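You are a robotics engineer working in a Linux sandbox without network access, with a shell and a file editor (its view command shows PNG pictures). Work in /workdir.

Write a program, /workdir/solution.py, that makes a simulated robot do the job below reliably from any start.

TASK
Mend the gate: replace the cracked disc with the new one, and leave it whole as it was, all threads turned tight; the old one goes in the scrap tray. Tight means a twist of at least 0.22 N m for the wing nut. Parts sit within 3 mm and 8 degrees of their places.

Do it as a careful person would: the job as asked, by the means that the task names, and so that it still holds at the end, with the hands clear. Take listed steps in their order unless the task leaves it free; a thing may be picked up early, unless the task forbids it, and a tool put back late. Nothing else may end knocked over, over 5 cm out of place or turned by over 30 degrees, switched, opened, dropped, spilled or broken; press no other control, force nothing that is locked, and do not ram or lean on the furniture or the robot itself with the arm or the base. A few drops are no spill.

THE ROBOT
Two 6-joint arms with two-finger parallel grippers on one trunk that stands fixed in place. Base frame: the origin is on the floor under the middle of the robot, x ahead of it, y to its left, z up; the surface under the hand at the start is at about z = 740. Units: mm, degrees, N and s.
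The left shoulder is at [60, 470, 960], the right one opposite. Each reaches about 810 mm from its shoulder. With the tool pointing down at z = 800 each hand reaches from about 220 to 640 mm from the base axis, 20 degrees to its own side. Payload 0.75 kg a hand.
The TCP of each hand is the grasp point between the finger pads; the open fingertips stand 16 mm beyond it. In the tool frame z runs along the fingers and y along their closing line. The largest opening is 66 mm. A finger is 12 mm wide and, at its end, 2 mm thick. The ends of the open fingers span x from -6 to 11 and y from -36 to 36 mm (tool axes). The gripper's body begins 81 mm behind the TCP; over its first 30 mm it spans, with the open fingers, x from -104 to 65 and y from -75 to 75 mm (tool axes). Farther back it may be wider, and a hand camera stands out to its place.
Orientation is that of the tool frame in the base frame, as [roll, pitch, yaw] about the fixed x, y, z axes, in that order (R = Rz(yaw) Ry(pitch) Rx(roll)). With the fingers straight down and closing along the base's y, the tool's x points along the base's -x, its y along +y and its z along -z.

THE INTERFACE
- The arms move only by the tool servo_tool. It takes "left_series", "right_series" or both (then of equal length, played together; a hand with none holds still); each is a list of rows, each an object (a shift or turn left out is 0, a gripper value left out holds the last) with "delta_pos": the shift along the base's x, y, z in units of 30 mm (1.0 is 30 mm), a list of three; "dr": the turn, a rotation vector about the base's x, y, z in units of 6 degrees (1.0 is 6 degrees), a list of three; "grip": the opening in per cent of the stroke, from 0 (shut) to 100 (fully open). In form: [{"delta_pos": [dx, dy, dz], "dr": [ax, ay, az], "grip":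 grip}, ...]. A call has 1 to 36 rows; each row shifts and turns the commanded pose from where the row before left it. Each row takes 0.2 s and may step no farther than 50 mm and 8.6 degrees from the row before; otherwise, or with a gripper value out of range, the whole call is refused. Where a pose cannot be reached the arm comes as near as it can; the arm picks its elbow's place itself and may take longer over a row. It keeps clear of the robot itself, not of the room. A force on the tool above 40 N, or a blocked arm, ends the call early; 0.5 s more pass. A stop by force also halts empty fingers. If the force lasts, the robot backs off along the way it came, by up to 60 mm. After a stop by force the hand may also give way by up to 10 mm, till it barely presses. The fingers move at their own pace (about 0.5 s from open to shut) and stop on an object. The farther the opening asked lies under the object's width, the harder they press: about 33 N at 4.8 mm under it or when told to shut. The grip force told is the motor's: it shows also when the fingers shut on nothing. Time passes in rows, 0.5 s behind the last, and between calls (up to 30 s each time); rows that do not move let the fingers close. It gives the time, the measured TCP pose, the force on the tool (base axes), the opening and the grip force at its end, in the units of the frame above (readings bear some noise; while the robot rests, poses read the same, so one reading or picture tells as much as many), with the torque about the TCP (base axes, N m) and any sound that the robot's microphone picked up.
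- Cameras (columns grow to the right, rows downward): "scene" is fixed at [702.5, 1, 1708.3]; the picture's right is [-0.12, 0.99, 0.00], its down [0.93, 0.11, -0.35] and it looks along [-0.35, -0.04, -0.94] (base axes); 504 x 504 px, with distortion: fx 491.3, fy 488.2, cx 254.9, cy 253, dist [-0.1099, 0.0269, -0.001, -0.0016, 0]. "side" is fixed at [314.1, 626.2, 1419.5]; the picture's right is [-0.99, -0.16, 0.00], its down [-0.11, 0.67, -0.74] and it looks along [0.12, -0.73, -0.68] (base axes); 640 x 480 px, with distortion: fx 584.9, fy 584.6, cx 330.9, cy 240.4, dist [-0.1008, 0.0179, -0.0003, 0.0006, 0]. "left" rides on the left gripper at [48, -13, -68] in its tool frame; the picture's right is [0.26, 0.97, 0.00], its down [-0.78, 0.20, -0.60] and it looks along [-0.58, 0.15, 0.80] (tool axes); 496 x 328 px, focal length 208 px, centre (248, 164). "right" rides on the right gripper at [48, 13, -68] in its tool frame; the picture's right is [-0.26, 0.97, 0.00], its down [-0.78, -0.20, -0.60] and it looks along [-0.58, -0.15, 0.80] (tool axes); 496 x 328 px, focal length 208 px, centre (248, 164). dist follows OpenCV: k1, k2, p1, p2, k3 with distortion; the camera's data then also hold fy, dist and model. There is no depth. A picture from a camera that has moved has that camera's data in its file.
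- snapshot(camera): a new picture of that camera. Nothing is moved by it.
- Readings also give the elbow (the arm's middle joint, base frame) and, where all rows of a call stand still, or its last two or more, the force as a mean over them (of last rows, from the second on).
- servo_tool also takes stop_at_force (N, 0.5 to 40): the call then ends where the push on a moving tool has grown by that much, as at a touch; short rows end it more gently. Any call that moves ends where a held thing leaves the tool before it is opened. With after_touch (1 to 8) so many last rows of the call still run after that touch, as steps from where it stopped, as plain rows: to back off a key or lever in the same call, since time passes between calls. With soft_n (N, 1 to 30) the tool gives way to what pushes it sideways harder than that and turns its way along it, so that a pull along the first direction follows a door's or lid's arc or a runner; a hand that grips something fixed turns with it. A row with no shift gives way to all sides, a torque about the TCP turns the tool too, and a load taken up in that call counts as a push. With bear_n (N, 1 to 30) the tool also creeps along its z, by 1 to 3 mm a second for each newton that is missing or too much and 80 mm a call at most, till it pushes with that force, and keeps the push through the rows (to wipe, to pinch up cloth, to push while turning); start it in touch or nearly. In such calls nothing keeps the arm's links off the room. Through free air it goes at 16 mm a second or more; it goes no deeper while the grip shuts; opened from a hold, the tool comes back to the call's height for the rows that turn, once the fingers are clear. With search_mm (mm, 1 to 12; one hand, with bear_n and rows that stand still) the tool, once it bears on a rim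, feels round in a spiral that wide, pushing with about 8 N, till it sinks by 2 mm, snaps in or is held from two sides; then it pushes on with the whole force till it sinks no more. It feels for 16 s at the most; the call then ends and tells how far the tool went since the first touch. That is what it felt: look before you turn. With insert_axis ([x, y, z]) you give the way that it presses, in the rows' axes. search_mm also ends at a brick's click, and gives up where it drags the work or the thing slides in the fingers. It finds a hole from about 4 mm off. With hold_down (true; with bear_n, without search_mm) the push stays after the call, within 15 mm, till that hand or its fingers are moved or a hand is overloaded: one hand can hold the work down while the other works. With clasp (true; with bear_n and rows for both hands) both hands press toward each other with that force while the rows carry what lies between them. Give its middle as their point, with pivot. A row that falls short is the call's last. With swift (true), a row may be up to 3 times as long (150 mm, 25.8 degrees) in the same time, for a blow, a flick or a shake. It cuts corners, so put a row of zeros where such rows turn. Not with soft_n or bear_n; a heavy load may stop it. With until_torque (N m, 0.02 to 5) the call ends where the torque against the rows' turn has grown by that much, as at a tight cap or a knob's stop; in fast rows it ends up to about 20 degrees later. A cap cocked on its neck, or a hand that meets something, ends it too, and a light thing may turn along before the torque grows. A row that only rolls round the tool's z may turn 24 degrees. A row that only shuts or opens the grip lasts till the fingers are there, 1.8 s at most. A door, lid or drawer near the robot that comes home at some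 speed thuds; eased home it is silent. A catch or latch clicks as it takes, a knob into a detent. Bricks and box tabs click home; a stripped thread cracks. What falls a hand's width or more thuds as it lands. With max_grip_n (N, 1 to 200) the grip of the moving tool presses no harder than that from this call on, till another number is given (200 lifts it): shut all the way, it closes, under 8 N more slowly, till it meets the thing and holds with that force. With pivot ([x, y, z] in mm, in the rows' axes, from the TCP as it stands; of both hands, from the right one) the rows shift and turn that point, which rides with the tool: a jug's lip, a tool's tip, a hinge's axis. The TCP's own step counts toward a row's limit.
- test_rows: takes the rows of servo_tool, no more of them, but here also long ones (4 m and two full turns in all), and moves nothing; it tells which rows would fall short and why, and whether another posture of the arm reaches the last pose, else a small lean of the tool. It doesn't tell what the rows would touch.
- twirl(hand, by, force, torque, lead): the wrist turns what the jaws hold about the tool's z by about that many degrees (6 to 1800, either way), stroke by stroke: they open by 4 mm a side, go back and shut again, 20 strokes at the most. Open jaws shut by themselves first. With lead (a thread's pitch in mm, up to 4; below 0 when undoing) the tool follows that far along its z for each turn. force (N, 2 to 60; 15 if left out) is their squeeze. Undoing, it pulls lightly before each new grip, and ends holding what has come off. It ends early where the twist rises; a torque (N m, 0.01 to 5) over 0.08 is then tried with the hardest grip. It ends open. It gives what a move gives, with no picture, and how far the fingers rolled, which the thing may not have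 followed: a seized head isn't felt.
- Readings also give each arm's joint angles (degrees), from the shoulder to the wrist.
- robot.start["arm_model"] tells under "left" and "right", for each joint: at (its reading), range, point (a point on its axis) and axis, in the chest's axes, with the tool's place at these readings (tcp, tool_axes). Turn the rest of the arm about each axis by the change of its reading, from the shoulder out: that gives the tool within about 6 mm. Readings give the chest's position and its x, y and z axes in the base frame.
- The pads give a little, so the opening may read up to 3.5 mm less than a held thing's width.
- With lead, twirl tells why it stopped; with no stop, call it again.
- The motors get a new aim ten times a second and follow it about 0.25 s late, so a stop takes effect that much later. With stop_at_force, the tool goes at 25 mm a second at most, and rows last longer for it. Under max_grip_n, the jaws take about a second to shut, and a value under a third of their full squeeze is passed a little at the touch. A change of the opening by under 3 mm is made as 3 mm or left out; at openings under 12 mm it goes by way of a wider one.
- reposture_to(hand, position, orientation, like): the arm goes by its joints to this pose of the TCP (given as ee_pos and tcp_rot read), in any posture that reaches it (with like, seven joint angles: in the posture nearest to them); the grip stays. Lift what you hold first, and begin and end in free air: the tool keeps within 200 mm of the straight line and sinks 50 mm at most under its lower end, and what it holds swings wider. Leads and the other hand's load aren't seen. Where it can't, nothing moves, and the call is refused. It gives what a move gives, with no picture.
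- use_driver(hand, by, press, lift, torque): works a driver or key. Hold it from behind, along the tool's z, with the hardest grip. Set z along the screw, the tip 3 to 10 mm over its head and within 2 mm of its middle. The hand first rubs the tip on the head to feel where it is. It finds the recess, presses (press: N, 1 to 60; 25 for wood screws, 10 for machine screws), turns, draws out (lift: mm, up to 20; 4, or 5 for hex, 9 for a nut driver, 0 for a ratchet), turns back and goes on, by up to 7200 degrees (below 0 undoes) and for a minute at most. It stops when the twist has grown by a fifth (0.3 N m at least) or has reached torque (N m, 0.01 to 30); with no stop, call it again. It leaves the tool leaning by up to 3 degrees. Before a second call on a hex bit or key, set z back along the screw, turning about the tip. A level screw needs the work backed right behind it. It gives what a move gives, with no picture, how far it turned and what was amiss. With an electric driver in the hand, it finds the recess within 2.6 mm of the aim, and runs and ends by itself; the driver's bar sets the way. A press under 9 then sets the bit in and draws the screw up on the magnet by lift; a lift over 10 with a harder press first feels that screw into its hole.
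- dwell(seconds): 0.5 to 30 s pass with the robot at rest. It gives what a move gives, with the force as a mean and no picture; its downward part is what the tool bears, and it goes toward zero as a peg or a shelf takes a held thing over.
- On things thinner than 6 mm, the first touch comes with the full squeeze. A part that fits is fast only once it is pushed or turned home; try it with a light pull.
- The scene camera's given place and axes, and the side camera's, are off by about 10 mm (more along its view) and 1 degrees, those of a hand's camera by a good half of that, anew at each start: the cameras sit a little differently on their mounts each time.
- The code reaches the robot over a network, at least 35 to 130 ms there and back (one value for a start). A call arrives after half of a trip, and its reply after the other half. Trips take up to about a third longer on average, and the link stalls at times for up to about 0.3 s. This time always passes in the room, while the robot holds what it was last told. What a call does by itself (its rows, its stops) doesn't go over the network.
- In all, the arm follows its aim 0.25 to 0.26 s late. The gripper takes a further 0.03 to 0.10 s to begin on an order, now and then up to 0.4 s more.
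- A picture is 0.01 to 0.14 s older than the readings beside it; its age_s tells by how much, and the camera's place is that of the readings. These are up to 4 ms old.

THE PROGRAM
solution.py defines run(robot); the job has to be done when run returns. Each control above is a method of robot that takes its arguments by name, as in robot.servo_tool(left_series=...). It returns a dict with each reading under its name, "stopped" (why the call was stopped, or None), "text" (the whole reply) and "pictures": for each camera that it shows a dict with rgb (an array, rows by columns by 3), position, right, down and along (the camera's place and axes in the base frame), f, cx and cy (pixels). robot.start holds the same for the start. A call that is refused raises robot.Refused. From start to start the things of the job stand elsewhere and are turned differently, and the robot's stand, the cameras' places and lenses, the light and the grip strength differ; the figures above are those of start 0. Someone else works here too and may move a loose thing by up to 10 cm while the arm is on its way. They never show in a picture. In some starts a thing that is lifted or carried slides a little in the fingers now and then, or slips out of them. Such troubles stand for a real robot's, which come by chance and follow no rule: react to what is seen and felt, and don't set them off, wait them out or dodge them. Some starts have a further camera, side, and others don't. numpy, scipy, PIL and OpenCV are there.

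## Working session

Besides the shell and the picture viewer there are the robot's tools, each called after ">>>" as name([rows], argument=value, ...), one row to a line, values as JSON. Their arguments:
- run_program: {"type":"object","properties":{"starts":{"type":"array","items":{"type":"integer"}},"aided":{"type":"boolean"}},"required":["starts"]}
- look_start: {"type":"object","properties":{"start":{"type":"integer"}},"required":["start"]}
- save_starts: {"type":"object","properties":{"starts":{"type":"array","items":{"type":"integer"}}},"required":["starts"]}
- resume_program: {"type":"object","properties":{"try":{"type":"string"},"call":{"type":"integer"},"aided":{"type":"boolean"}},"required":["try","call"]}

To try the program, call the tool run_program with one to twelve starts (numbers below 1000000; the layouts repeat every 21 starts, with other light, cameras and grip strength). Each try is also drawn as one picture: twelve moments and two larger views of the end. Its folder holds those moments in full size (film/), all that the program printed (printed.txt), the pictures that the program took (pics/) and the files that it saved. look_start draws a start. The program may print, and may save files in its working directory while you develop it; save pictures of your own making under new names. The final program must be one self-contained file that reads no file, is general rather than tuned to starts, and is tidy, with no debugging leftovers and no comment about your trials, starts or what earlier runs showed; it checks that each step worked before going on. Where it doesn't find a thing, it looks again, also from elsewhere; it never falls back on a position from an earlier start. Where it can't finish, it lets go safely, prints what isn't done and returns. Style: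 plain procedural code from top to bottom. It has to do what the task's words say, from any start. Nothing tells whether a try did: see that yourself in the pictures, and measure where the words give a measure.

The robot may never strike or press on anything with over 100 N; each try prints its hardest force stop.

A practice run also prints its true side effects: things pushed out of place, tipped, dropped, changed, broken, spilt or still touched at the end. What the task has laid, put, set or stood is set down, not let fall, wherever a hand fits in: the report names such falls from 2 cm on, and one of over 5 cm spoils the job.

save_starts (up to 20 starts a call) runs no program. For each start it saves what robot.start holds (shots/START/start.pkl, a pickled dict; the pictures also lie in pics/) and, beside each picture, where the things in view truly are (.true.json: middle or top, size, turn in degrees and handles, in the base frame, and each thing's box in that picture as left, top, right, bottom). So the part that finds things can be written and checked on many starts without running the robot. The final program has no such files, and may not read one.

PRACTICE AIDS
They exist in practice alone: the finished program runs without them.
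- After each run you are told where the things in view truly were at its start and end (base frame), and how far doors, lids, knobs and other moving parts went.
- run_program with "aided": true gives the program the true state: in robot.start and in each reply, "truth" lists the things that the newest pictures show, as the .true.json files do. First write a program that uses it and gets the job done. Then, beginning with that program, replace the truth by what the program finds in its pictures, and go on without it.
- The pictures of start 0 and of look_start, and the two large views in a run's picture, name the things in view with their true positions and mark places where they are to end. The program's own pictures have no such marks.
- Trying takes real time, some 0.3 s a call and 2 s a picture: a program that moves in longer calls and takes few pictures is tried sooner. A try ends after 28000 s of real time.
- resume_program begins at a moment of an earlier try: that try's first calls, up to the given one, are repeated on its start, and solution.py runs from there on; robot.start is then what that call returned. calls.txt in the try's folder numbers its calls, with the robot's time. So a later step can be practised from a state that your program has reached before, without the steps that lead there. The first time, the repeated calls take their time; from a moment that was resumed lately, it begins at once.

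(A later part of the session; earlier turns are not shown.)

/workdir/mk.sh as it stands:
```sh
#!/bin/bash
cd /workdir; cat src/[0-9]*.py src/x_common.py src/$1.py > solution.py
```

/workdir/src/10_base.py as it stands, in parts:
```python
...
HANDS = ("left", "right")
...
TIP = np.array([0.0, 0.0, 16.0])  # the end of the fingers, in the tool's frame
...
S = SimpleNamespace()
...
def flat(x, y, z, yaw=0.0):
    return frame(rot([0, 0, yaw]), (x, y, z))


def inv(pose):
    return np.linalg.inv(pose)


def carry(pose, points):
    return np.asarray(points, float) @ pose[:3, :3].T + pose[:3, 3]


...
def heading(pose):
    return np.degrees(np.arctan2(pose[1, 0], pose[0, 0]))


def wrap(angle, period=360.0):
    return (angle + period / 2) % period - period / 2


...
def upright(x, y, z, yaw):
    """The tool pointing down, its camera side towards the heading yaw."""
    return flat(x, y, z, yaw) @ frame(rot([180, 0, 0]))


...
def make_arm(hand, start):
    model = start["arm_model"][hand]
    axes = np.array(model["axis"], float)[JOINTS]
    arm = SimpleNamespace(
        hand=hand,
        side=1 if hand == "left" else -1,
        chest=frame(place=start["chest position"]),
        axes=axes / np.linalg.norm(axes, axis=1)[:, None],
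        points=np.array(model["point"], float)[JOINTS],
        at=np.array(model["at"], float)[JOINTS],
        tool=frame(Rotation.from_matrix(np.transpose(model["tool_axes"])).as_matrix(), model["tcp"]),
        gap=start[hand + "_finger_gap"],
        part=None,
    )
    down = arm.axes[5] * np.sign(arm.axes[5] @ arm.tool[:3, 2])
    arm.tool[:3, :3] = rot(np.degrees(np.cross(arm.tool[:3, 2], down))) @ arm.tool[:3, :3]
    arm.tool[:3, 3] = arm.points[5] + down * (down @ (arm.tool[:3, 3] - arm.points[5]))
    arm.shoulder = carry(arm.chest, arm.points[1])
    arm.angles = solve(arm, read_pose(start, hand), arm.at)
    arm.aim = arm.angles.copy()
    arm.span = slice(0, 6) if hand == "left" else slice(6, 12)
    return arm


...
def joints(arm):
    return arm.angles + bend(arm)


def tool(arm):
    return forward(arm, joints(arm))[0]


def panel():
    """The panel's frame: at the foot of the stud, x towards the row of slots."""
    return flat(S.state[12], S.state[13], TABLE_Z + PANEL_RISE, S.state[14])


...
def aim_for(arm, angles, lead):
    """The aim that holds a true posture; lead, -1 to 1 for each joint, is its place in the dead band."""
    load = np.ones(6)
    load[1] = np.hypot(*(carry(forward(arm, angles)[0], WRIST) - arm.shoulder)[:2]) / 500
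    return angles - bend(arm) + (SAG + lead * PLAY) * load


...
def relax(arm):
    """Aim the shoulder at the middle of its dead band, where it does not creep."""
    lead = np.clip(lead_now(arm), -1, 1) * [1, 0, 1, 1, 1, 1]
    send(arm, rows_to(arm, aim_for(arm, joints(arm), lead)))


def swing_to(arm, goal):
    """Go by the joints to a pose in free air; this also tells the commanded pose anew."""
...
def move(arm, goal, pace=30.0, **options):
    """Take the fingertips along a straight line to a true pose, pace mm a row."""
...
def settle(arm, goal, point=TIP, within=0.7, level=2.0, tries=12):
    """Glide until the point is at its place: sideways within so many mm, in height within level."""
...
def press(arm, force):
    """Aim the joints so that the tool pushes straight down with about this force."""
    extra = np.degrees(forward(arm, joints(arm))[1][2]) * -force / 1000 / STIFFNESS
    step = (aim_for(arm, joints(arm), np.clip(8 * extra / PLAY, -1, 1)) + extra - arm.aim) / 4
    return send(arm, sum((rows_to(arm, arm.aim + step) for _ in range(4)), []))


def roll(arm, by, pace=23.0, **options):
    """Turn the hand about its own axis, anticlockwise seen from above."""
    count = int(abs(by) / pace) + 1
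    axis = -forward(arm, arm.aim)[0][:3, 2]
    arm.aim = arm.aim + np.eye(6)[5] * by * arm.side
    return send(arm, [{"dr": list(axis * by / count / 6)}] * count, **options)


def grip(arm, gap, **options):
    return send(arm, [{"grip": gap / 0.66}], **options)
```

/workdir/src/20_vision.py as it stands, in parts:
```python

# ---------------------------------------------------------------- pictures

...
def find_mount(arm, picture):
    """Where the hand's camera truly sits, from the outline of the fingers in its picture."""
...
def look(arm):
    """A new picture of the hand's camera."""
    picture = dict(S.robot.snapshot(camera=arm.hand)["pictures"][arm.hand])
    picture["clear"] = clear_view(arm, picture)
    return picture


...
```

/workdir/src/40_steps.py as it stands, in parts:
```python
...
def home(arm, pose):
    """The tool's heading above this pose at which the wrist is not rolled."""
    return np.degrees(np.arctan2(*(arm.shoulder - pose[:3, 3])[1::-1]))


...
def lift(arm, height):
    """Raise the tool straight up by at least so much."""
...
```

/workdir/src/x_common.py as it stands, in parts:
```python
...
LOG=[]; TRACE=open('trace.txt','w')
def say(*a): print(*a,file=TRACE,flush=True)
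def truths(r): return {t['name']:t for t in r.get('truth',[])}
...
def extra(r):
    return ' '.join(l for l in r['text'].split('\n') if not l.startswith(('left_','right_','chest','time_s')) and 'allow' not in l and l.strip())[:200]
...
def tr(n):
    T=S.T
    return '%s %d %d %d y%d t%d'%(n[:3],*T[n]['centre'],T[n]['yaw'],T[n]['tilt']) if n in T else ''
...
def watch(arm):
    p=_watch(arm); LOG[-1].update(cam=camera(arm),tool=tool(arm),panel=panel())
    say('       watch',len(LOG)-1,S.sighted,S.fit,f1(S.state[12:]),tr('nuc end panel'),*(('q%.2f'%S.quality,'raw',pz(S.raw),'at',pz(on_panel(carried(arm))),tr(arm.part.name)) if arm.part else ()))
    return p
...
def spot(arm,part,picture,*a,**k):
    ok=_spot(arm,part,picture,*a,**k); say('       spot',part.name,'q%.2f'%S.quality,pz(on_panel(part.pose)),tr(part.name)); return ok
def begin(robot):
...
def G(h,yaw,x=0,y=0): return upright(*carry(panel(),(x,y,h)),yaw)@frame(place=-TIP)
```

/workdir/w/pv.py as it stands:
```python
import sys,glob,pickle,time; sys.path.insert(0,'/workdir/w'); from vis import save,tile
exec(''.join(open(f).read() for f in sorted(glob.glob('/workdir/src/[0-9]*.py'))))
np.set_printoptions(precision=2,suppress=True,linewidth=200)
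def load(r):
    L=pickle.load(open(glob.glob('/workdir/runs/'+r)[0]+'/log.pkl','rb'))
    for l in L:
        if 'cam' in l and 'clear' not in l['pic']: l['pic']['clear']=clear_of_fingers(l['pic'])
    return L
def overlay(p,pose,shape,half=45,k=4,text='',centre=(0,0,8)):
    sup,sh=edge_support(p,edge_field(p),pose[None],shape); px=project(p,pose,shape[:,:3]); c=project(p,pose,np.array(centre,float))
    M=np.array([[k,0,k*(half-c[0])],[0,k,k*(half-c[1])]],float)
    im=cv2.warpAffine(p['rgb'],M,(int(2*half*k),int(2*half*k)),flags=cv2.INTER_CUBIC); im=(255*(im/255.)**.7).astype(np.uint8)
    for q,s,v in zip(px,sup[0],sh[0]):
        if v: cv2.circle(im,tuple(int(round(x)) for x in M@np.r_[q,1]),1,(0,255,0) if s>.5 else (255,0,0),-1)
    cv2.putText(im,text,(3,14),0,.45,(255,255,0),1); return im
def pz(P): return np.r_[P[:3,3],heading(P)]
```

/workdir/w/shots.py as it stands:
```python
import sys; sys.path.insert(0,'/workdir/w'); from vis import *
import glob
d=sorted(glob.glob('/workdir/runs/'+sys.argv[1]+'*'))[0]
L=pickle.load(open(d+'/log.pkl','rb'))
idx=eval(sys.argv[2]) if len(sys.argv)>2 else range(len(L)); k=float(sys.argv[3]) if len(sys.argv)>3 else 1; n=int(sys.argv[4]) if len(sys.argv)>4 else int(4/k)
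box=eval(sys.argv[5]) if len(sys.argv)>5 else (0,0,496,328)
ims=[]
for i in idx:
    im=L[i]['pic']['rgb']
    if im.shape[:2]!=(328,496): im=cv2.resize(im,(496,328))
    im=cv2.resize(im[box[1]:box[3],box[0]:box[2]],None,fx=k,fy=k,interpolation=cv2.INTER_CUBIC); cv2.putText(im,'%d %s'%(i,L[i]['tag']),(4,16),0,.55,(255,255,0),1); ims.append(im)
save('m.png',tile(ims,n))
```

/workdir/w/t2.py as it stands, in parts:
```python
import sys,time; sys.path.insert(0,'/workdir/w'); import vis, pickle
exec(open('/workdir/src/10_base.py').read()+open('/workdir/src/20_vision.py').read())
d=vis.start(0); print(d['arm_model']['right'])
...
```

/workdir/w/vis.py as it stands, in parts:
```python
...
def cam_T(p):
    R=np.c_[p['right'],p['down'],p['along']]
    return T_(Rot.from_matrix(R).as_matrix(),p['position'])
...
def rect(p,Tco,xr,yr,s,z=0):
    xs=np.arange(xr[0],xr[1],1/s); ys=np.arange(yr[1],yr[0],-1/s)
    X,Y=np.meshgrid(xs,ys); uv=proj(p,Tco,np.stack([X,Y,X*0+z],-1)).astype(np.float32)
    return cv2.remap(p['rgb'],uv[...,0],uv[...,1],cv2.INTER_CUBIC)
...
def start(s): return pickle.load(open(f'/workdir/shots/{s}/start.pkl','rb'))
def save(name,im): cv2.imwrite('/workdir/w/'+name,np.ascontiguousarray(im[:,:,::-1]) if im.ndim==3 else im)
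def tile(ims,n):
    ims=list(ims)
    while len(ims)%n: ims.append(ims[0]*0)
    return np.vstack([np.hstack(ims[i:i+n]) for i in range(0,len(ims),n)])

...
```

```bash
cd /workdir; sed -i 's/            arm.aim = arm.angles.copy()\n            return/XX/' src/10_base.py; python - <<'E'
s=open('src/10_base.py').read()
s=s.replace('''            arm.aim = arm.angles.copy()
            return reply''','''            arm.aim = aim_for(arm, joints(arm), 0)
            return reply''')
open('src/10_base.py','w').write(s)
E
cat > src/x10.py <<'E'
def experiment(robot):
    arm,other=begin(robot); nut,spacer,disc=S.parts
    mid=home(arm,panel())
    yaw=mid-60+wrap(heading(panel())-(mid-60),180)
    move(arm,G(70,yaw),gap=30); watch(arm); move(arm,G(48,yaw),12); relax(arm); spot(arm,nut,watch(arm))
    settle(arm,G(40,yaw),within=1.5,level=4); watch(arm)
    h=arm.hand
    for k in range(2):
        settle(arm,G(22.5+min(k*.5,4),yaw),within=1.5)
        grip(arm,0)
        by=mid+90-yaw
        press(arm,3 if k else 8)
        if k==0:
            out=[]
            for i in range(14):
                roll(arm,5,2.6); out.append('%.2f/%.1f'%(S.reply[h+'_ft_torque'][2],(arm.aim-arm.angles)[5]))
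            print('loosen',*out)
            by-=70
        roll(arm,by); relax(arm); grip(arm,46)
        if k==0: roll(arm,-180); yaw=mid-90
    say('=== tighten'); yaw=mid+70; roll(arm,-20)
    for k in range(4):
        settle(arm,G(23,yaw),within=1.5)
        grip(arm,0); press(arm,3)
        stop=roll(arm,mid-90-yaw,8,until_torque=0.12); relax(arm); grip(arm,46)
        nut.pose=panel()@flat(0,0,19,heading(tool(arm))+20-heading(panel()))
        spot(arm,nut,watch(arm),2,30,3)
        if stop: break
        roll(arm,90-wrap(heading(tool(arm))-mid)); yaw=mid+90
    print('seat',tr('wing nut'),tr('nuc end panel'))
    say('=== final')
    yaw=mid+60+wrap(heading(nut.pose)-(mid+60),180); roll(arm,wrap(yaw-mid)-wrap(heading(tool(arm))-mid))
    for z in (30,15,30,15,30): 
        move(arm,G(z+20,yaw),6); say('   miss',carry(inv(panel())@tool(arm),TIP)[2]-z-20)
    settle(arm,G(22.5,yaw),within=1.5); grip(arm,0); press(arm,10); out=[]
    for k in range(27):
        if roll(arm,-5,2.6): break
        out.append('%.2f/%.1f'%(S.reply[h+'_ft_torque'][2],(arm.aim-arm.angles)[5]))
        if k%3==2: look(arm); print(*out,tr('wing nut'),tr('cracked disc'),tr('nuc end panel'),arm.gap,extra(S.reply)); out=[]
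    relax(arm); grip(arm,46)
    lift(arm,40); watch(arm); say(tr('wing nut'),tr('cracked disc'),tr('spacer'))
E
./mk.sh x10
```

```text
(no output)
```

>>> run_program(starts=[0,9], aided=true)

```text
start 0: the program ran to its end; ended at 111 s after 85 calls; force stops 0; side effects: none; picture: runs/019_start0/film.png
truly, at the start (base frame, mm): nuc end panel middle [427.0, -33.0, 763.0], turned -95.0 degrees; new disc middle [547.0, 228.0, 749.0], turned -72.0 degrees; spacer middle [434.0, 48.0, 768.0], turned -95.0 degrees; wing nut middle [434.0, 48.0, 786.0], turned -95.0 degrees; cracked disc middle [434.0, 48.0, 766.0], turned -95.0 degrees; scrap top [425.0, -295.0, 744.0], turned -90.0 degrees; scrap tray middle [425.0, -295.0, 755.0], turned -90.0 degrees; entrance gate leaflet middle [745.0, -91.0, 873.0], turned -95.0 degrees
truly, at the end (base frame, mm): nuc end panel middle [416.0, -49.0, 763.0], turned -93.0 degrees; new disc middle [547.0, 228.0, 749.0], turned -72.0 degrees; spacer middle [420.0, 33.0, 768.0], turned 154.0 degrees; wing nut middle [420.0, 32.0, 786.0], turned -91.0 degrees; cracked disc middle [420.0, 33.0, 766.0], turned 142.0 degrees; scrap top [425.0, -295.0, 744.0], turned -90.0 degrees; scrap tray middle [425.0, -295.0, 755.0], turned -90.0 degrees; honey section middle [408.0, -669.0, 794.0], turned -91.0 degrees; honey section middle [320.0, -665.0, 794.0], turned -88.0 degrees; honey section middle [496.0, -665.0, 794.0], turned -89.0 degrees; entrance gate leaflet middle [745.0, -91.0, 873.0], turned -95.0 degrees; honey section middle [584.0, -669.0, 794.0], turned -92.0 degrees
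loosen -0.10/0.6 -0.04/0.2 0.04/0.2 -0.06/0.4 -0.16/0.7 -0.16/0.7 -0.12/0.7 -0.13/0.5 -0.10/0.6 -0.12/0.6 -0.10/0.4 -0.09/0.5 -0.07/0.4 -0.08/0.1
seat win 434 49 786 y-102 t0 nuc 426 -32 763 y-95 t0
0.16/-1.6 0.11/-1.3 0.13/-1.4 win 425 30 786 y-99 t0 cra 424 31 766 y143 t0 nuc 421 -51 763 y-93 t0 0.0 
0.15/-1.7 0.16/-1.4 0.15/-1.6 win 423 31 786 y-96 t0 cra 422 31 766 y143 t0 nuc 418 -50 763 y-93 t0 0.0

start 9: the program ran to its end; ended at 133 s after 116 calls; force stops 0; side effects: none; picture: runs/019_start9/film.png
truly, at the start (base frame, mm): nuc end panel middle [483.0, -158.0, 763.0], turned -88.0 degrees; new disc middle [533.0, 102.0, 749.0], turned 146.0 degrees; spacer middle [481.0, -77.0, 768.0], turned -88.0 degrees; wing nut middle [481.0, -77.0, 786.0], turned -88.0 degrees; cracked disc middle [481.0, -77.0, 766.0], turned -88.0 degrees; scrap top [525.0, -395.0, 744.0], turned -90.0 degrees; scrap tray middle [525.0, -395.0, 755.0], turned -90.0 degrees; entrance gate leaflet middle [762.0, -168.0, 873.0], turned -78.0 degrees
truly, at the end (base frame, mm): nuc end panel middle [474.0, -160.0, 763.0], turned -92.0 degrees; new disc middle [533.0, 102.0, 749.0], turned 146.0 degrees; spacer middle [477.0, -79.0, 768.0], turned -104.0 degrees; wing nut middle [477.0, -79.0, 786.0], turned 156.0 degrees; cracked disc middle [478.0, -79.0, 766.0], turned -106.0 degrees; scrap top [525.0, -395.0, 744.0], turned -90.0 degrees; entrance gate leaflet middle [762.0, -168.0, 873.0], turned -78.0 degrees; scrap tray middle [525.0, -395.0, 755.0], turned -90.0 degrees
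loosen 0.02/-0.1 0.07/-0.1 -0.10/-0.8 -0.33/-1.7 -0.23/-1.4 -0.18/-1.4 -0.15/-1.1 -0.15/-1.0 -0.13/-0.7 -0.05/-0.9 -0.09/-0.9 -0.07/-0.8 -0.04/-0.7 -0.06/-0.9
seat win 479 -79 786 y-100 t0 nuc 482 -160 763 y-88 t0
0.07/1.1 -0.02/0.7 0.11/1.3 win 479 -79 786 y-100 t0 cra 480 -79 766 y-102 t0 nuc 482 -160 763 y-88 t0 12.5 
0.11/1.2 0.25/1.9 0.43/2.6 win 479 -79 786 y-103 t0 cra 480 -79 766 y-102 t0 nuc 482 -160 763 y-88 t0 12.2 
0.39/2.3 0.42/2.4 0.48/2.5 win 479 -80 786 y-118 t0 cra 480 -79 766 y-102 t0 nuc 482 -160 763 y-88 t0 12.2 
0.55/2.7 0.53/2.7 0.55/2.8 win 479 -80 786 y-132 t0 cra 480 -79 766 y-102 t0 nuc 482 -160 763 y-88 t0 12.2 
0.47/2.7 0.58/3.1 0.60/3.2 win 479 -80 786 y-146 t0 cra 479 -79 766 y-103 t0 nuc 481 -161 763 y-88 t0 12.2 
0.62/3.3 0.58/3.3 0.59/3.6 win 479 -80 786 y-160 t0 cra 479 -80 766 y-103 t0 nuc 480 -161 763 y-89 t0 12.2 
0.70/3.6 0.70/3.6 0.67/3.6 win 479 -80 786 y-175 t0 cra 479 -80 766 y-103 t0 nuc 480 -161 763 y-89 t0 12.2 
0.70/3.6 0.72/3.8 0.70/3.5 win 478 -80 786 y171 t0 cra 479 -80 766 y-103 t0 nuc 480 -161 763 y-89 t0 12.5 
0.74/3.8 0.63/3.6 0.73/3.7 win 477 -79 786 y157 t0 cra 478 -79 766 y-106 t0 nuc 474 -160 763 y-92 t0 12.5
```

```bash
cd /workdir; for f in runs/019*/trace.txt runs/020*/trace.txt; do grep -B6 -A15 '=== final' $f | cut -c1-150; done
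```

```text
  61 grip      l [1.2 0.3 22.7] tilt [-0.1 -0.1] yaw -43 gap 12.8 Fz 0.0 Tz 0.02 lag -0.1    
  62 press     l [1.2 0.5 22.4] tilt [-0.1 -0.2] yaw -43 gap 12.8 Fz 10.5 Tz -0.01 lag 0.1    
  71 roll      l [-1.4 1.1 20.9] tilt [-0.0 0.1] yaw 153 gap 12.1 Fz 2.6 Tz -0.08 lag 0.0   stopped in row 22 (left hand): the torque grew by the amou
  73 grip      l [-1.8 1.3 20.9] tilt [0.0 0.1] yaw 154 gap 46.0 Fz -0.1 Tz 0.02 lag -0.6    
       watch 4 True (174, 180) [434.4 50.9 -95.5] nuc 426 -32 763 y-95 t0
       spot wing nut q1.10 [0.4 -0.3 18.1 173.7 1.4] win 434 49 786 y-102 t0
=== final
  76 roll      l [-4.7 0.8 13.3] tilt [0.1 -0.0] yaw -7 gap 46.0 Fz 1.5 Tz -0.06 lag 0.4    
  78 move      l [-0.9 -0.4 47.6] tilt [0.5 -0.4] yaw -6 gap 46.0 Fz -5.9 Tz 0.0 lag -0.1    
   miss -2.392650838662817
  80 move      l [-0.6 -0.9 30.1] tilt [0.5 -0.4] yaw -6 gap 46.0 Fz -0.1 Tz 0.01 lag -0.8    
   miss -4.902600385651539
  81 move      l [-0.1 0.1 49.2] tilt [0.6 -0.5] yaw -6 gap 46.0 Fz -4.0 Tz 0.02 lag -0.8    
   miss -0.795293331320245
  83 move      l [0.8 0.3 33.5] tilt [0.9 -0.9] yaw -6 gap 46.0 Fz 2.6 Tz 0.01 lag -0.9    
   miss -1.499777455300503
  85 move      l [-1.2 -1.1 47.6] tilt [0.5 -0.4] yaw -5 gap 46.0 Fz -4.9 Tz 0.06 lag -1.0    
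   miss -2.3889144205689803
  92 settle6   l [0.2 -0.1 19.7] tilt [0.5 -0.5] yaw -6 gap 46.0 Fz -2.3 Tz 0.04 lag -0.9  (1,)  
  93 grip      l [0.6 0.5 19.9] tilt [0.7 -0.8] yaw -6 gap 2.6 Fz -0.6 Tz 0.03 lag -0.7    
  95 press     l [-0.1 1.1 16.2] tilt [1.4 -1.3] yaw -5 gap 2.9 Fz 17.9 Tz -0.01 lag -0.6    
  96 roll      l [-0.6 1.0 16.0] tilt [1.4 -1.2] yaw -9 gap 2.6 Fz 17.5 Tz 0.16 lag -1.6    
  74 grip      r [-0.8 -0.2 22.6] tilt [0.7 0.8] yaw 49 gap 12.9 Fz 1.0 Tz 0.02 lag 0.3    
  76 press     r [-0.5 -0.2 22.2] tilt [0.8 0.9] yaw 49 gap 12.9 Fz 8.9 Tz 0.05 lag -0.0    
  79 roll      r [1.7 -1.4 21.4] tilt [0.6 0.4] yaw -31 gap 12.2 Fz 0.0 Tz -0.12 lag 0.0   stopped in row 12 (right hand): the torque grew by the amou
  81 grip      r [1.0 -0.8 21.2] tilt [0.8 0.6] yaw -31 gap 46.0 Fz -0.7 Tz -0.01 lag 0.6    
       watch 5 True (64, 69) [468.1 -93.0 -94.3] nuc 482 -160 763 y-88 t0
       spot wing nut q1.18 [-0.1 0.2 18.3 -12.1 0.5] win 479 -79 786 y-100 t0
=== final
  82 roll      r [-0.1 0.2 21.3] tilt [0.8 0.6] yaw -13 gap 46.0 Fz -0.8 Tz 0.0 lag 0.2    
  84 move      r [0.0 0.8 47.4] tilt [0.4 0.1] yaw -11 gap 46.0 Fz -4.3 Tz -0.04 lag 0.4    
   miss -2.574499946096637
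  86 move      r [0.9 -0.6 30.7] tilt [-0.2 -0.3] yaw -12 gap 46.0 Fz 3.5 Tz 0.05 lag 0.6    
   miss -4.2809302496788035
  88 move      r [0.6 0.3 46.7] tilt [-0.2 -0.3] yaw -12 gap 46.0 Fz -5.7 Tz 0.04 lag 0.6    
   miss -3.349508521906415
  89 move      r [0.9 -0.9 29.3] tilt [-0.6 -0.5] yaw -11 gap 46.0 Fz 2.3 Tz 0.05 lag 0.8    
   miss -5.654683530381565
  91 move      r [0.2 0.8 47.1] tilt [-0.0 -0.2] yaw -11 gap 46.0 Fz -5.1 Tz -0.01 lag 0.9    
   miss -2.9389460024246006
  96 settle3   r [-0.3 1.1 22.1] tilt [-0.1 -0.4] yaw -11 gap 46.0 Fz -1.5 Tz 0.0 lag 0.9  (1,)  
  97 grip      r [-1.1 1.1 24.8] tilt [-0.3 -0.3] yaw -12 gap 12.9 Fz -0.2 Tz 0.03 lag 0.7    
  98 press     r [-0.8 1.2 23.5] tilt [-0.3 -0.5] yaw -12 gap 12.9 Fz 19.8 Tz 0.01 lag 0.1    
 100 roll      r [-0.8 1.4 20.6] tilt [-0.2 -0.3] yaw -16 gap 12.9 Fz 18.3 Tz 0.07 lag 1.1    grep: runs/020*/trace.txt: No such file or directory
```

```bash
cd /workdir; sed '/=== final/q' runs/019_start9/trace.txt | grep -v 'roll.*gap 1[23].*yaw' | cut -c1-140 | awk 'NR<14||NR>24'; cd w; python - <<'E'
from pv import *
L=pickle.load(open('../runs/019_start9/log.pkl','rb'))
for i,l in enumerate(L[:7]): print(i,[(n[:4],l['truth'][n]['yaw']) for n in ('nuc end panel','cracked disc','spacer','wing nut') if n in l['truth']])
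E
cd ..; python w/shots.py 019_start9 "range(6)" 1.2 3
```

```text
left 69 True [ 0.27 -0.17 -0.15 -0.30  0.49 -3.52]
right 75 True [-0.38  1.08  0.82 -2.26 -5.53  1.23]
   2 swing_to  l [-501.0 -83.3 225.5] tilt [-0.4 0.2] yaw -92 gap 66.1 Fz 2.3 Tz 0.01 lag -0.3    
   3 swing_to  r [295.1 -64.0 220.8] tilt [0.9 -0.1] yaw -92 gap 66.1 Fz -4.5 Tz -0.03 lag -0.6    
   7 move      r [0.1 -0.5 69.8] tilt [-0.3 0.0] yaw 180 gap 30.0 Fz -1.8 Tz -0.01 lag 0.1    
       watch 0 True (160, 163) [473.9 -85.3 -94.5] nuc 483 -158 763 y-88 t0
   9 move      r [-0.6 -0.9 47.3] tilt [-0.2 0.1] yaw -174 gap 30.0 Fz 3.4 Tz -0.02 lag -0.2    
       watch 1 True (152, 156) [471.2 -87.0 -94.9] nuc 483 -158 763 y-88 t0
       spot wing nut q1.14 [0.2 0.1 17.7 -0.3 0.6] win 481 -77 786 y-88 t0
  11 settle1   r [0.8 -1.1 37.5] tilt [-0.4 -0.2] yaw -173 gap 30.0 Fz 0.2 Tz -0.01 lag -0.3  (1,)  
       watch 2 True (148, 153) [470.2 -88.2 -95.0] nuc 483 -158 763 y-88 t0
  13 settle1   r [0.7 -1.0 21.1] tilt [0.5 0.5] yaw -173 gap 30.0 Fz -0.1 Tz -0.01 lag -0.2  (1,)  
  14 grip      r [0.7 -1.0 21.0] tilt [0.5 0.5] yaw -173 gap 12.5 Fz 0.1 Tz 0.02 lag -0.2    
  26 roll      r [2.6 -2.5 19.2] tilt [0.3 0.2] yaw -119 gap 12.2 Fz 14.6 Tz -0.09 lag -0.9    
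  27 roll      r [2.6 -2.5 19.2] tilt [0.3 0.2] yaw -114 gap 12.2 Fz 14.9 Tz -0.07 lag -0.8    
  28 roll      r [2.6 -2.5 19.2] tilt [0.3 0.2] yaw -109 gap 12.2 Fz 17.2 Tz -0.04 lag -0.7    
  29 roll      r [2.7 -2.5 19.2] tilt [0.4 0.2] yaw -104 gap 12.2 Fz 15.3 Tz -0.06 lag -0.9    
  31 roll      r [2.5 -3.0 19.4] tilt [0.1 0.3] yaw 47 gap 12.2 Fz 17.6 Tz -0.02 lag -0.9    
  33 grip      r [5.0 -4.9 17.9] tilt [-0.2 -0.1] yaw 48 gap 46.0 Fz 0.2 Tz 0.01 lag -0.0    
  35 roll      r [5.3 -4.7 18.4] tilt [-0.2 -0.1] yaw -132 gap 46.0 Fz -1.1 Tz 0.05 lag 0.3    
  37 settle1   r [-0.2 0.3 24.1] tilt [1.0 0.8] yaw -132 gap 46.0 Fz -0.6 Tz -0.01 lag -0.3  (1,)  
  38 grip      r [-1.1 1.1 24.8] tilt [1.2 0.9] yaw -132 gap 12.2 Fz -0.1 Tz -0.06 lag -0.3    
  39 press     r [-1.1 1.1 24.1] tilt [1.2 0.8] yaw -132 gap 12.2 Fz 9.1 Tz -0.04 lag -0.1    
  41 roll      r [-1.8 -0.8 24.0] tilt [0.9 1.1] yaw 48 gap 12.2 Fz 11.4 Tz -0.06 lag -0.8    
  43 grip      r [-0.1 -2.0 24.3] tilt [0.8 0.7] yaw 48 gap 46.0 Fz -0.2 Tz 0.04 lag -0.0    
=== tighten
  44 roll      r [1.0 -2.2 21.7] tilt [0.7 0.7] yaw 28 gap 46.0 Fz -1.2 Tz 0.03 lag 0.7    
  45 settle1   r [-0.4 0.8 21.8] tilt [1.4 1.3] yaw 29 gap 46.0 Fz -0.2 Tz 0.0 lag -0.0  (1, 2)  
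  46 grip      r [-0.5 0.9 21.8] tilt [1.4 1.3] yaw 29 gap 12.9 Fz 0.7 Tz 0.05 lag -0.0    
  47 press     r [-0.3 0.8 21.5] tilt [1.5 1.4] yaw 29 gap 12.9 Fz 9.9 Tz 0.06 lag 0.0    
  52 roll      r [0.8 -1.3 20.9] tilt [1.1 0.8] yaw -131 gap 12.9 Fz 6.8 Tz 0.05 lag 0.5    
  54 grip      r [2.8 -2.8 20.5] tilt [0.8 0.5] yaw -131 gap 46.0 Fz -0.5 Tz -0.02 lag 0.0    
       watch 3 True (138, 140) [469.4 -90.8 -95.3] nuc 483 -158 763 y-89 t0
       spot wing nut q1.17 [0.4 0.5 18.5 -136.9 0.6] win 481 -77 786 y134 t0
  56 roll      r [2.2 -3.5 16.7] tilt [0.6 0.4] yaw 48 gap 46.0 Fz -1.8 Tz -0.01 lag -0.5    
  58 settle2   r [-0.2 -0.5 22.5] tilt [0.6 0.9] yaw 49 gap 46.0 Fz -1.3 Tz 0.01 lag 0.0  (1,)  
  59 grip      r [-0.7 0.3 24.2] tilt [0.7 1.0] yaw 49 gap 12.9 Fz 0.8 Tz -0.04 lag 0.0    
  61 press     r [-0.3 0.2 23.7] tilt [0.9 1.1] yaw 49 gap 12.9 Fz 10.6 Tz 0.07 lag 0.0    
  66 roll      r [1.1 -0.3 23.1] tilt [0.7 0.6] yaw -131 gap 12.5 Fz 7.8 Tz 0.01 lag 0.1    
  68 grip      r [1.6 -0.7 23.1] tilt [0.5 0.5] yaw -131 gap 45.6 Fz 1.0 Tz -0.01 lag 0.0    
       watch 4 True (141, 143) [468.8 -92.1 -95.2] nuc 482 -159 763 y-89 t0
       spot wing nut q1.25 [0.4 0.5 17.9 -137.2 0.9] win 480 -78 786 y-46 t0
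  70 roll      r [2.1 -2.6 19.5] tilt [0.1 0.4] yaw 48 gap 45.6 Fz -1.1 Tz 0.0 lag -0.3    
  73 settle3   r [-1.1 0.1 22.4] tilt [0.8 0.9] yaw 49 gap 45.6 Fz -1.6 Tz -0.01 lag 0.3  (1, 2)  
  74 grip      r [-0.8 -0.2 22.6] tilt [0.7 0.8] yaw 49 gap 12.9 Fz 1.0 Tz 0.02 lag 0.3    
  76 press     r [-0.5 -0.2 22.2] tilt [0.8 0.9] yaw 49 gap 12.9 Fz 8.9 Tz 0.05 lag -0.0    
  79 roll      r [1.7 -1.4 21.4] tilt [0.6 0.4] yaw -31 gap 12.2 Fz 0.0 Tz -0.12 lag 0.0   stopped in row 12 (right hand): the torque grew b
  81 grip      r [1.0 -0.8 21.2] tilt [0.8 0.6] yaw -31 gap 46.0 Fz -0.7 Tz -0.01 lag 0.6    
       watch 5 True (64, 69) [468.1 -93.0 -94.3] nuc 482 -160 763 y-88 t0
       spot wing nut q1.18 [-0.1 0.2 18.3 -12.1 0.5] win 479 -79 786 y-100 t0
=== final
0 [('nuc ', -88.0), ('crac', -88.0), ('spac', -88.0), ('wing', -88.0)]
1 [('nuc ', -88.0), ('crac', -88.0), ('spac', -88.0), ('wing', -88.0)]
2 [('nuc ', -88.0), ('crac', -88.0), ('spac', -88.0), ('wing', -88.0)]
3 [('nuc ', -89.0), ('crac', -112.0), ('spac', -109.0), ('wing', 134.0)]
4 [('nuc ', -89.0), ('crac', -103.0), ('spac', -101.0), ('wing', -46.0)]
5 [('nuc ', -88.0), ('crac', -102.0), ('spac', -100.0), ('wing', -100.0)]
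6 [('nuc ', -88.0), ('crac', -102.0), ('spac', -100.0), ('wing', -100.0)]
```

View /workdir/w/m.png

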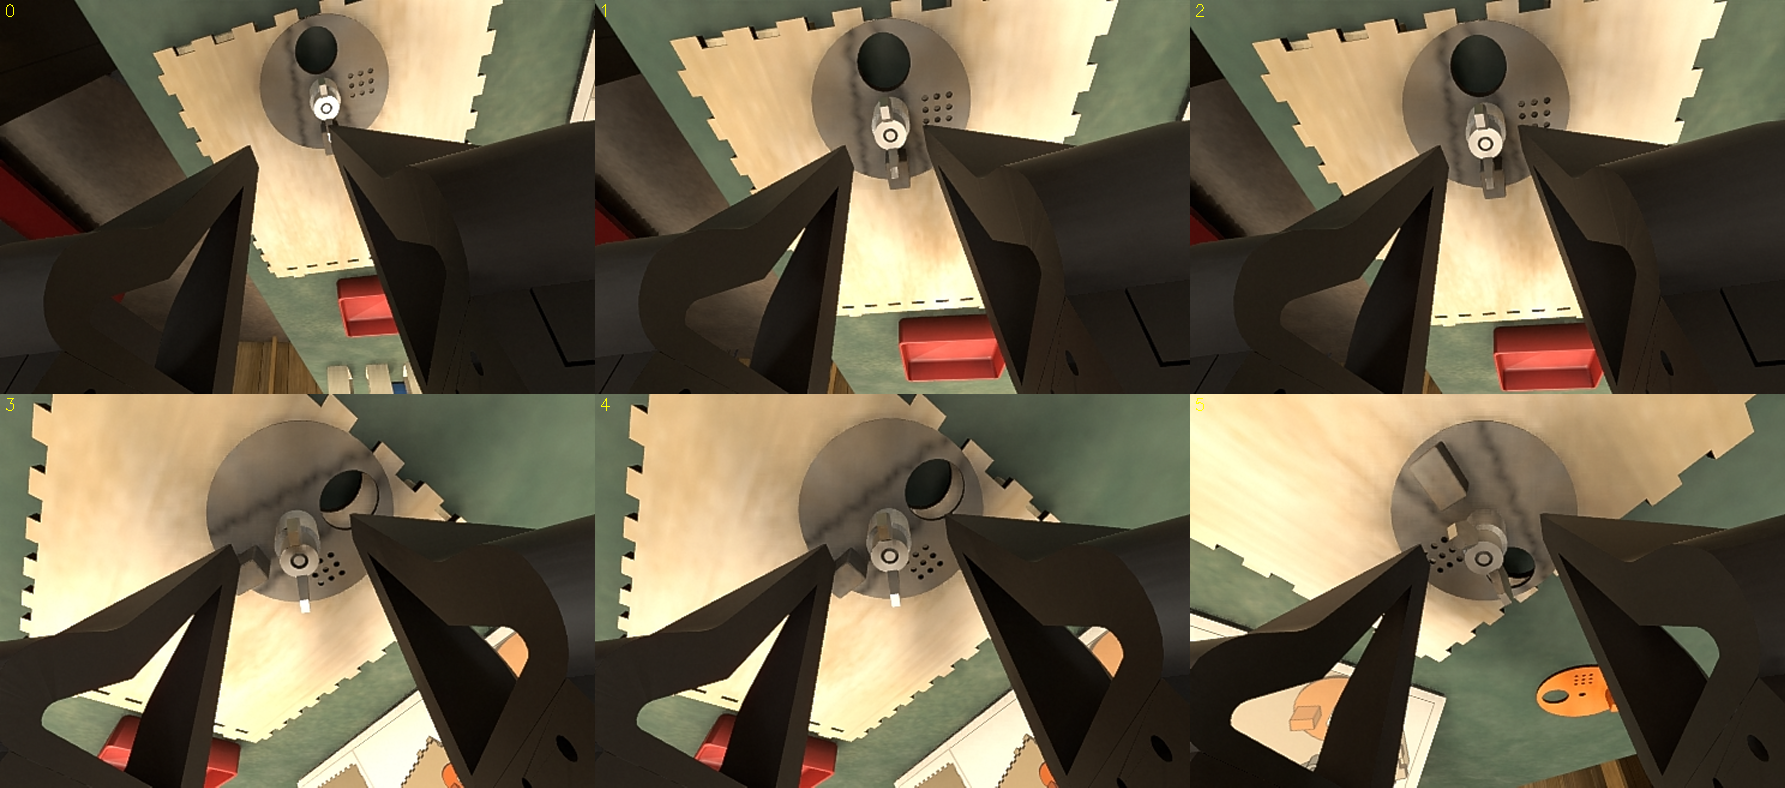

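```bash
cd /workdir/w; python - <<'E'
from vis import *
ims=[]
for s in (1,3,4,5,8,9,12,13,16,17,19,20,24,27,33):
    p=start(s)['pictures']['scene']; im=rect(p,np.linalg.inv(cam_T(p)),(150,820),(-560,480),.4,740)
    im=np.ascontiguousarray(np.rot90(im,-1)); cv2.putText(im,str(s),(3,14),0,.5,(255,255,0)); ims.append(im)
save('m.png',tile(ims,4))
E
```

```text
(no output)
```

View /workdir/w/m.png

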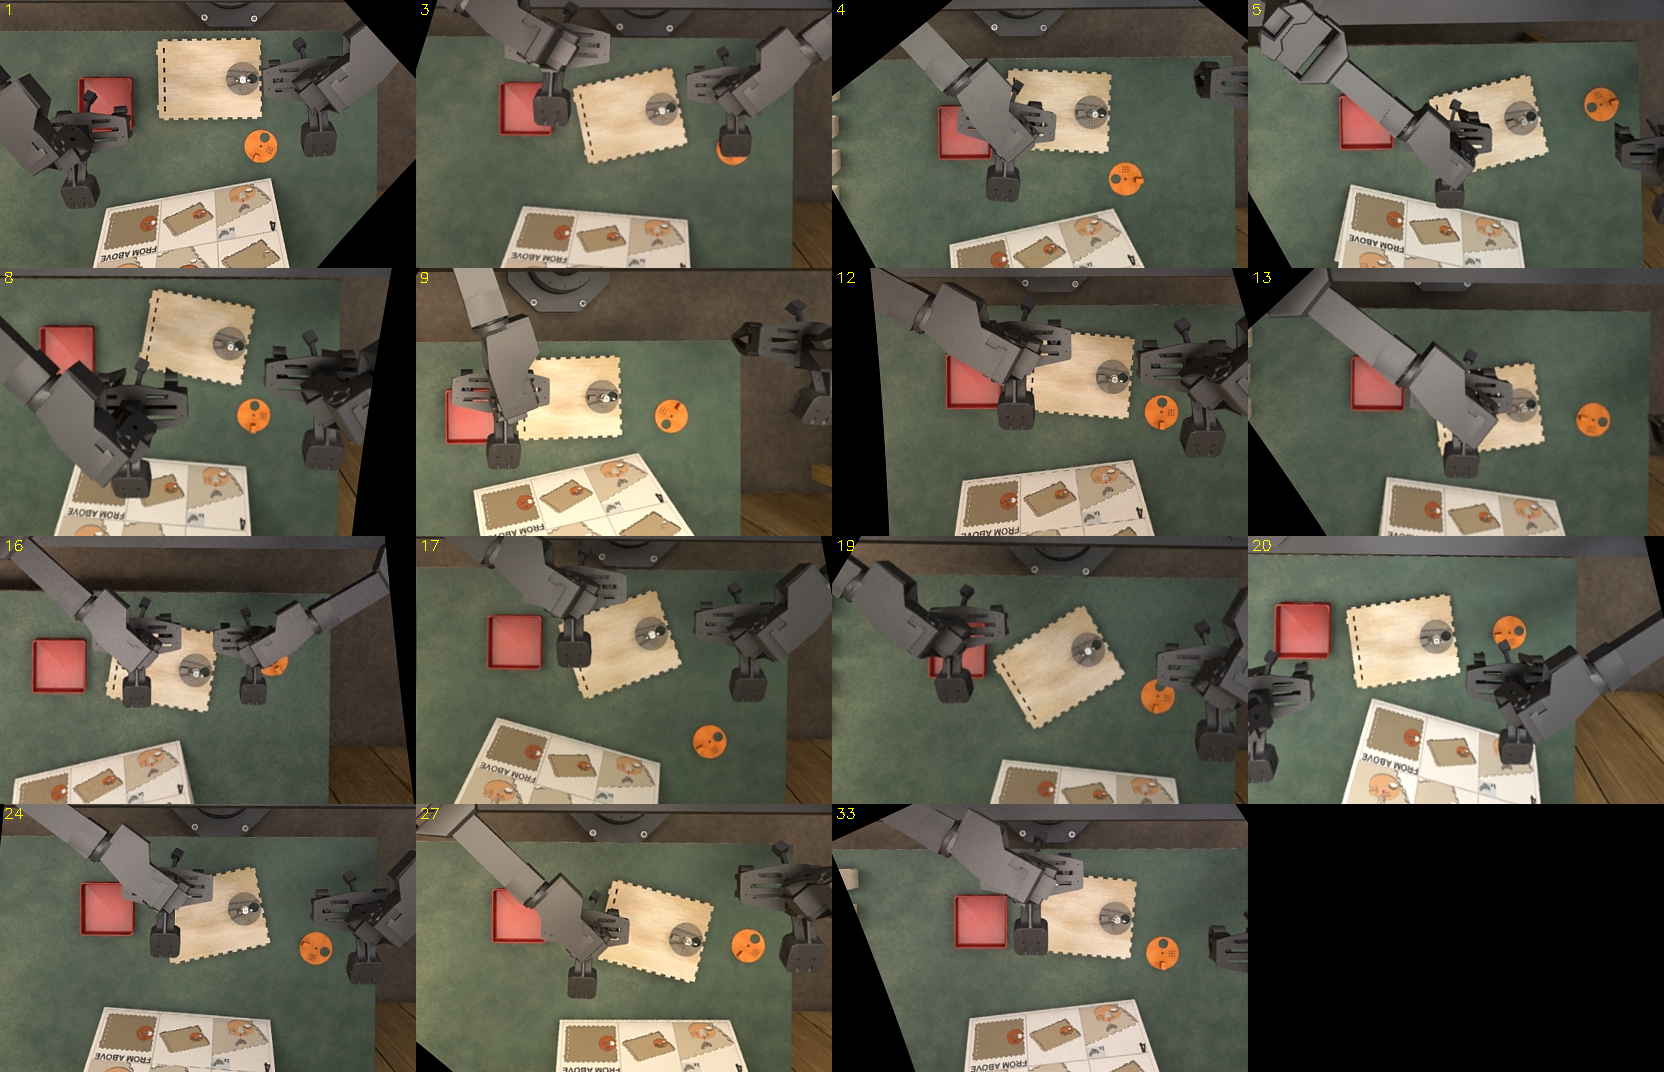

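```bash
cd /workdir; cat > src/x11.py <<'E'
def ext(cam,tag=''):
    try: r=S.robot.snapshot(camera=cam)
    except S.robot.Refused: return
    LOG.append(dict(tag=tag,pic=dict(r['pictures'][cam]),truth=truths(r)))
    return truths(r)
def experiment(robot):
    d=robot.start; S.robot=robot; S.reply=d; S.parts=[]
    S.arms=[make_arm(h,d) for h in HANDS]; S.state=np.zeros(15)
    for a in S.arms:
        a.mount,n=find_mount(a,d['pictures'][a.hand]); swing_to(a,upright(330,a.side*480,1000,180))
    T=ext('scene','scene'); L,R=S.arms
    c=T['scrap tray']['centre']
    for z in (900,830):
        move(R,upright(c[0]-20,c[1],z,home(R,flat(*c))-60),gap=28); look(R)
    c=np.array(T['new disc']['centre']); w=(c-L.shoulder)[:2]; r=np.linalg.norm(w); c[:2]=L.shoulder[:2]+w*min(1,570/r)
    move(L,upright(c[0],c[1],880,home(L,flat(*c))+150*(-1)**int(c[0])),gap=28); look(L)
E
./mk.sh x11
```

```text
(no output)
```

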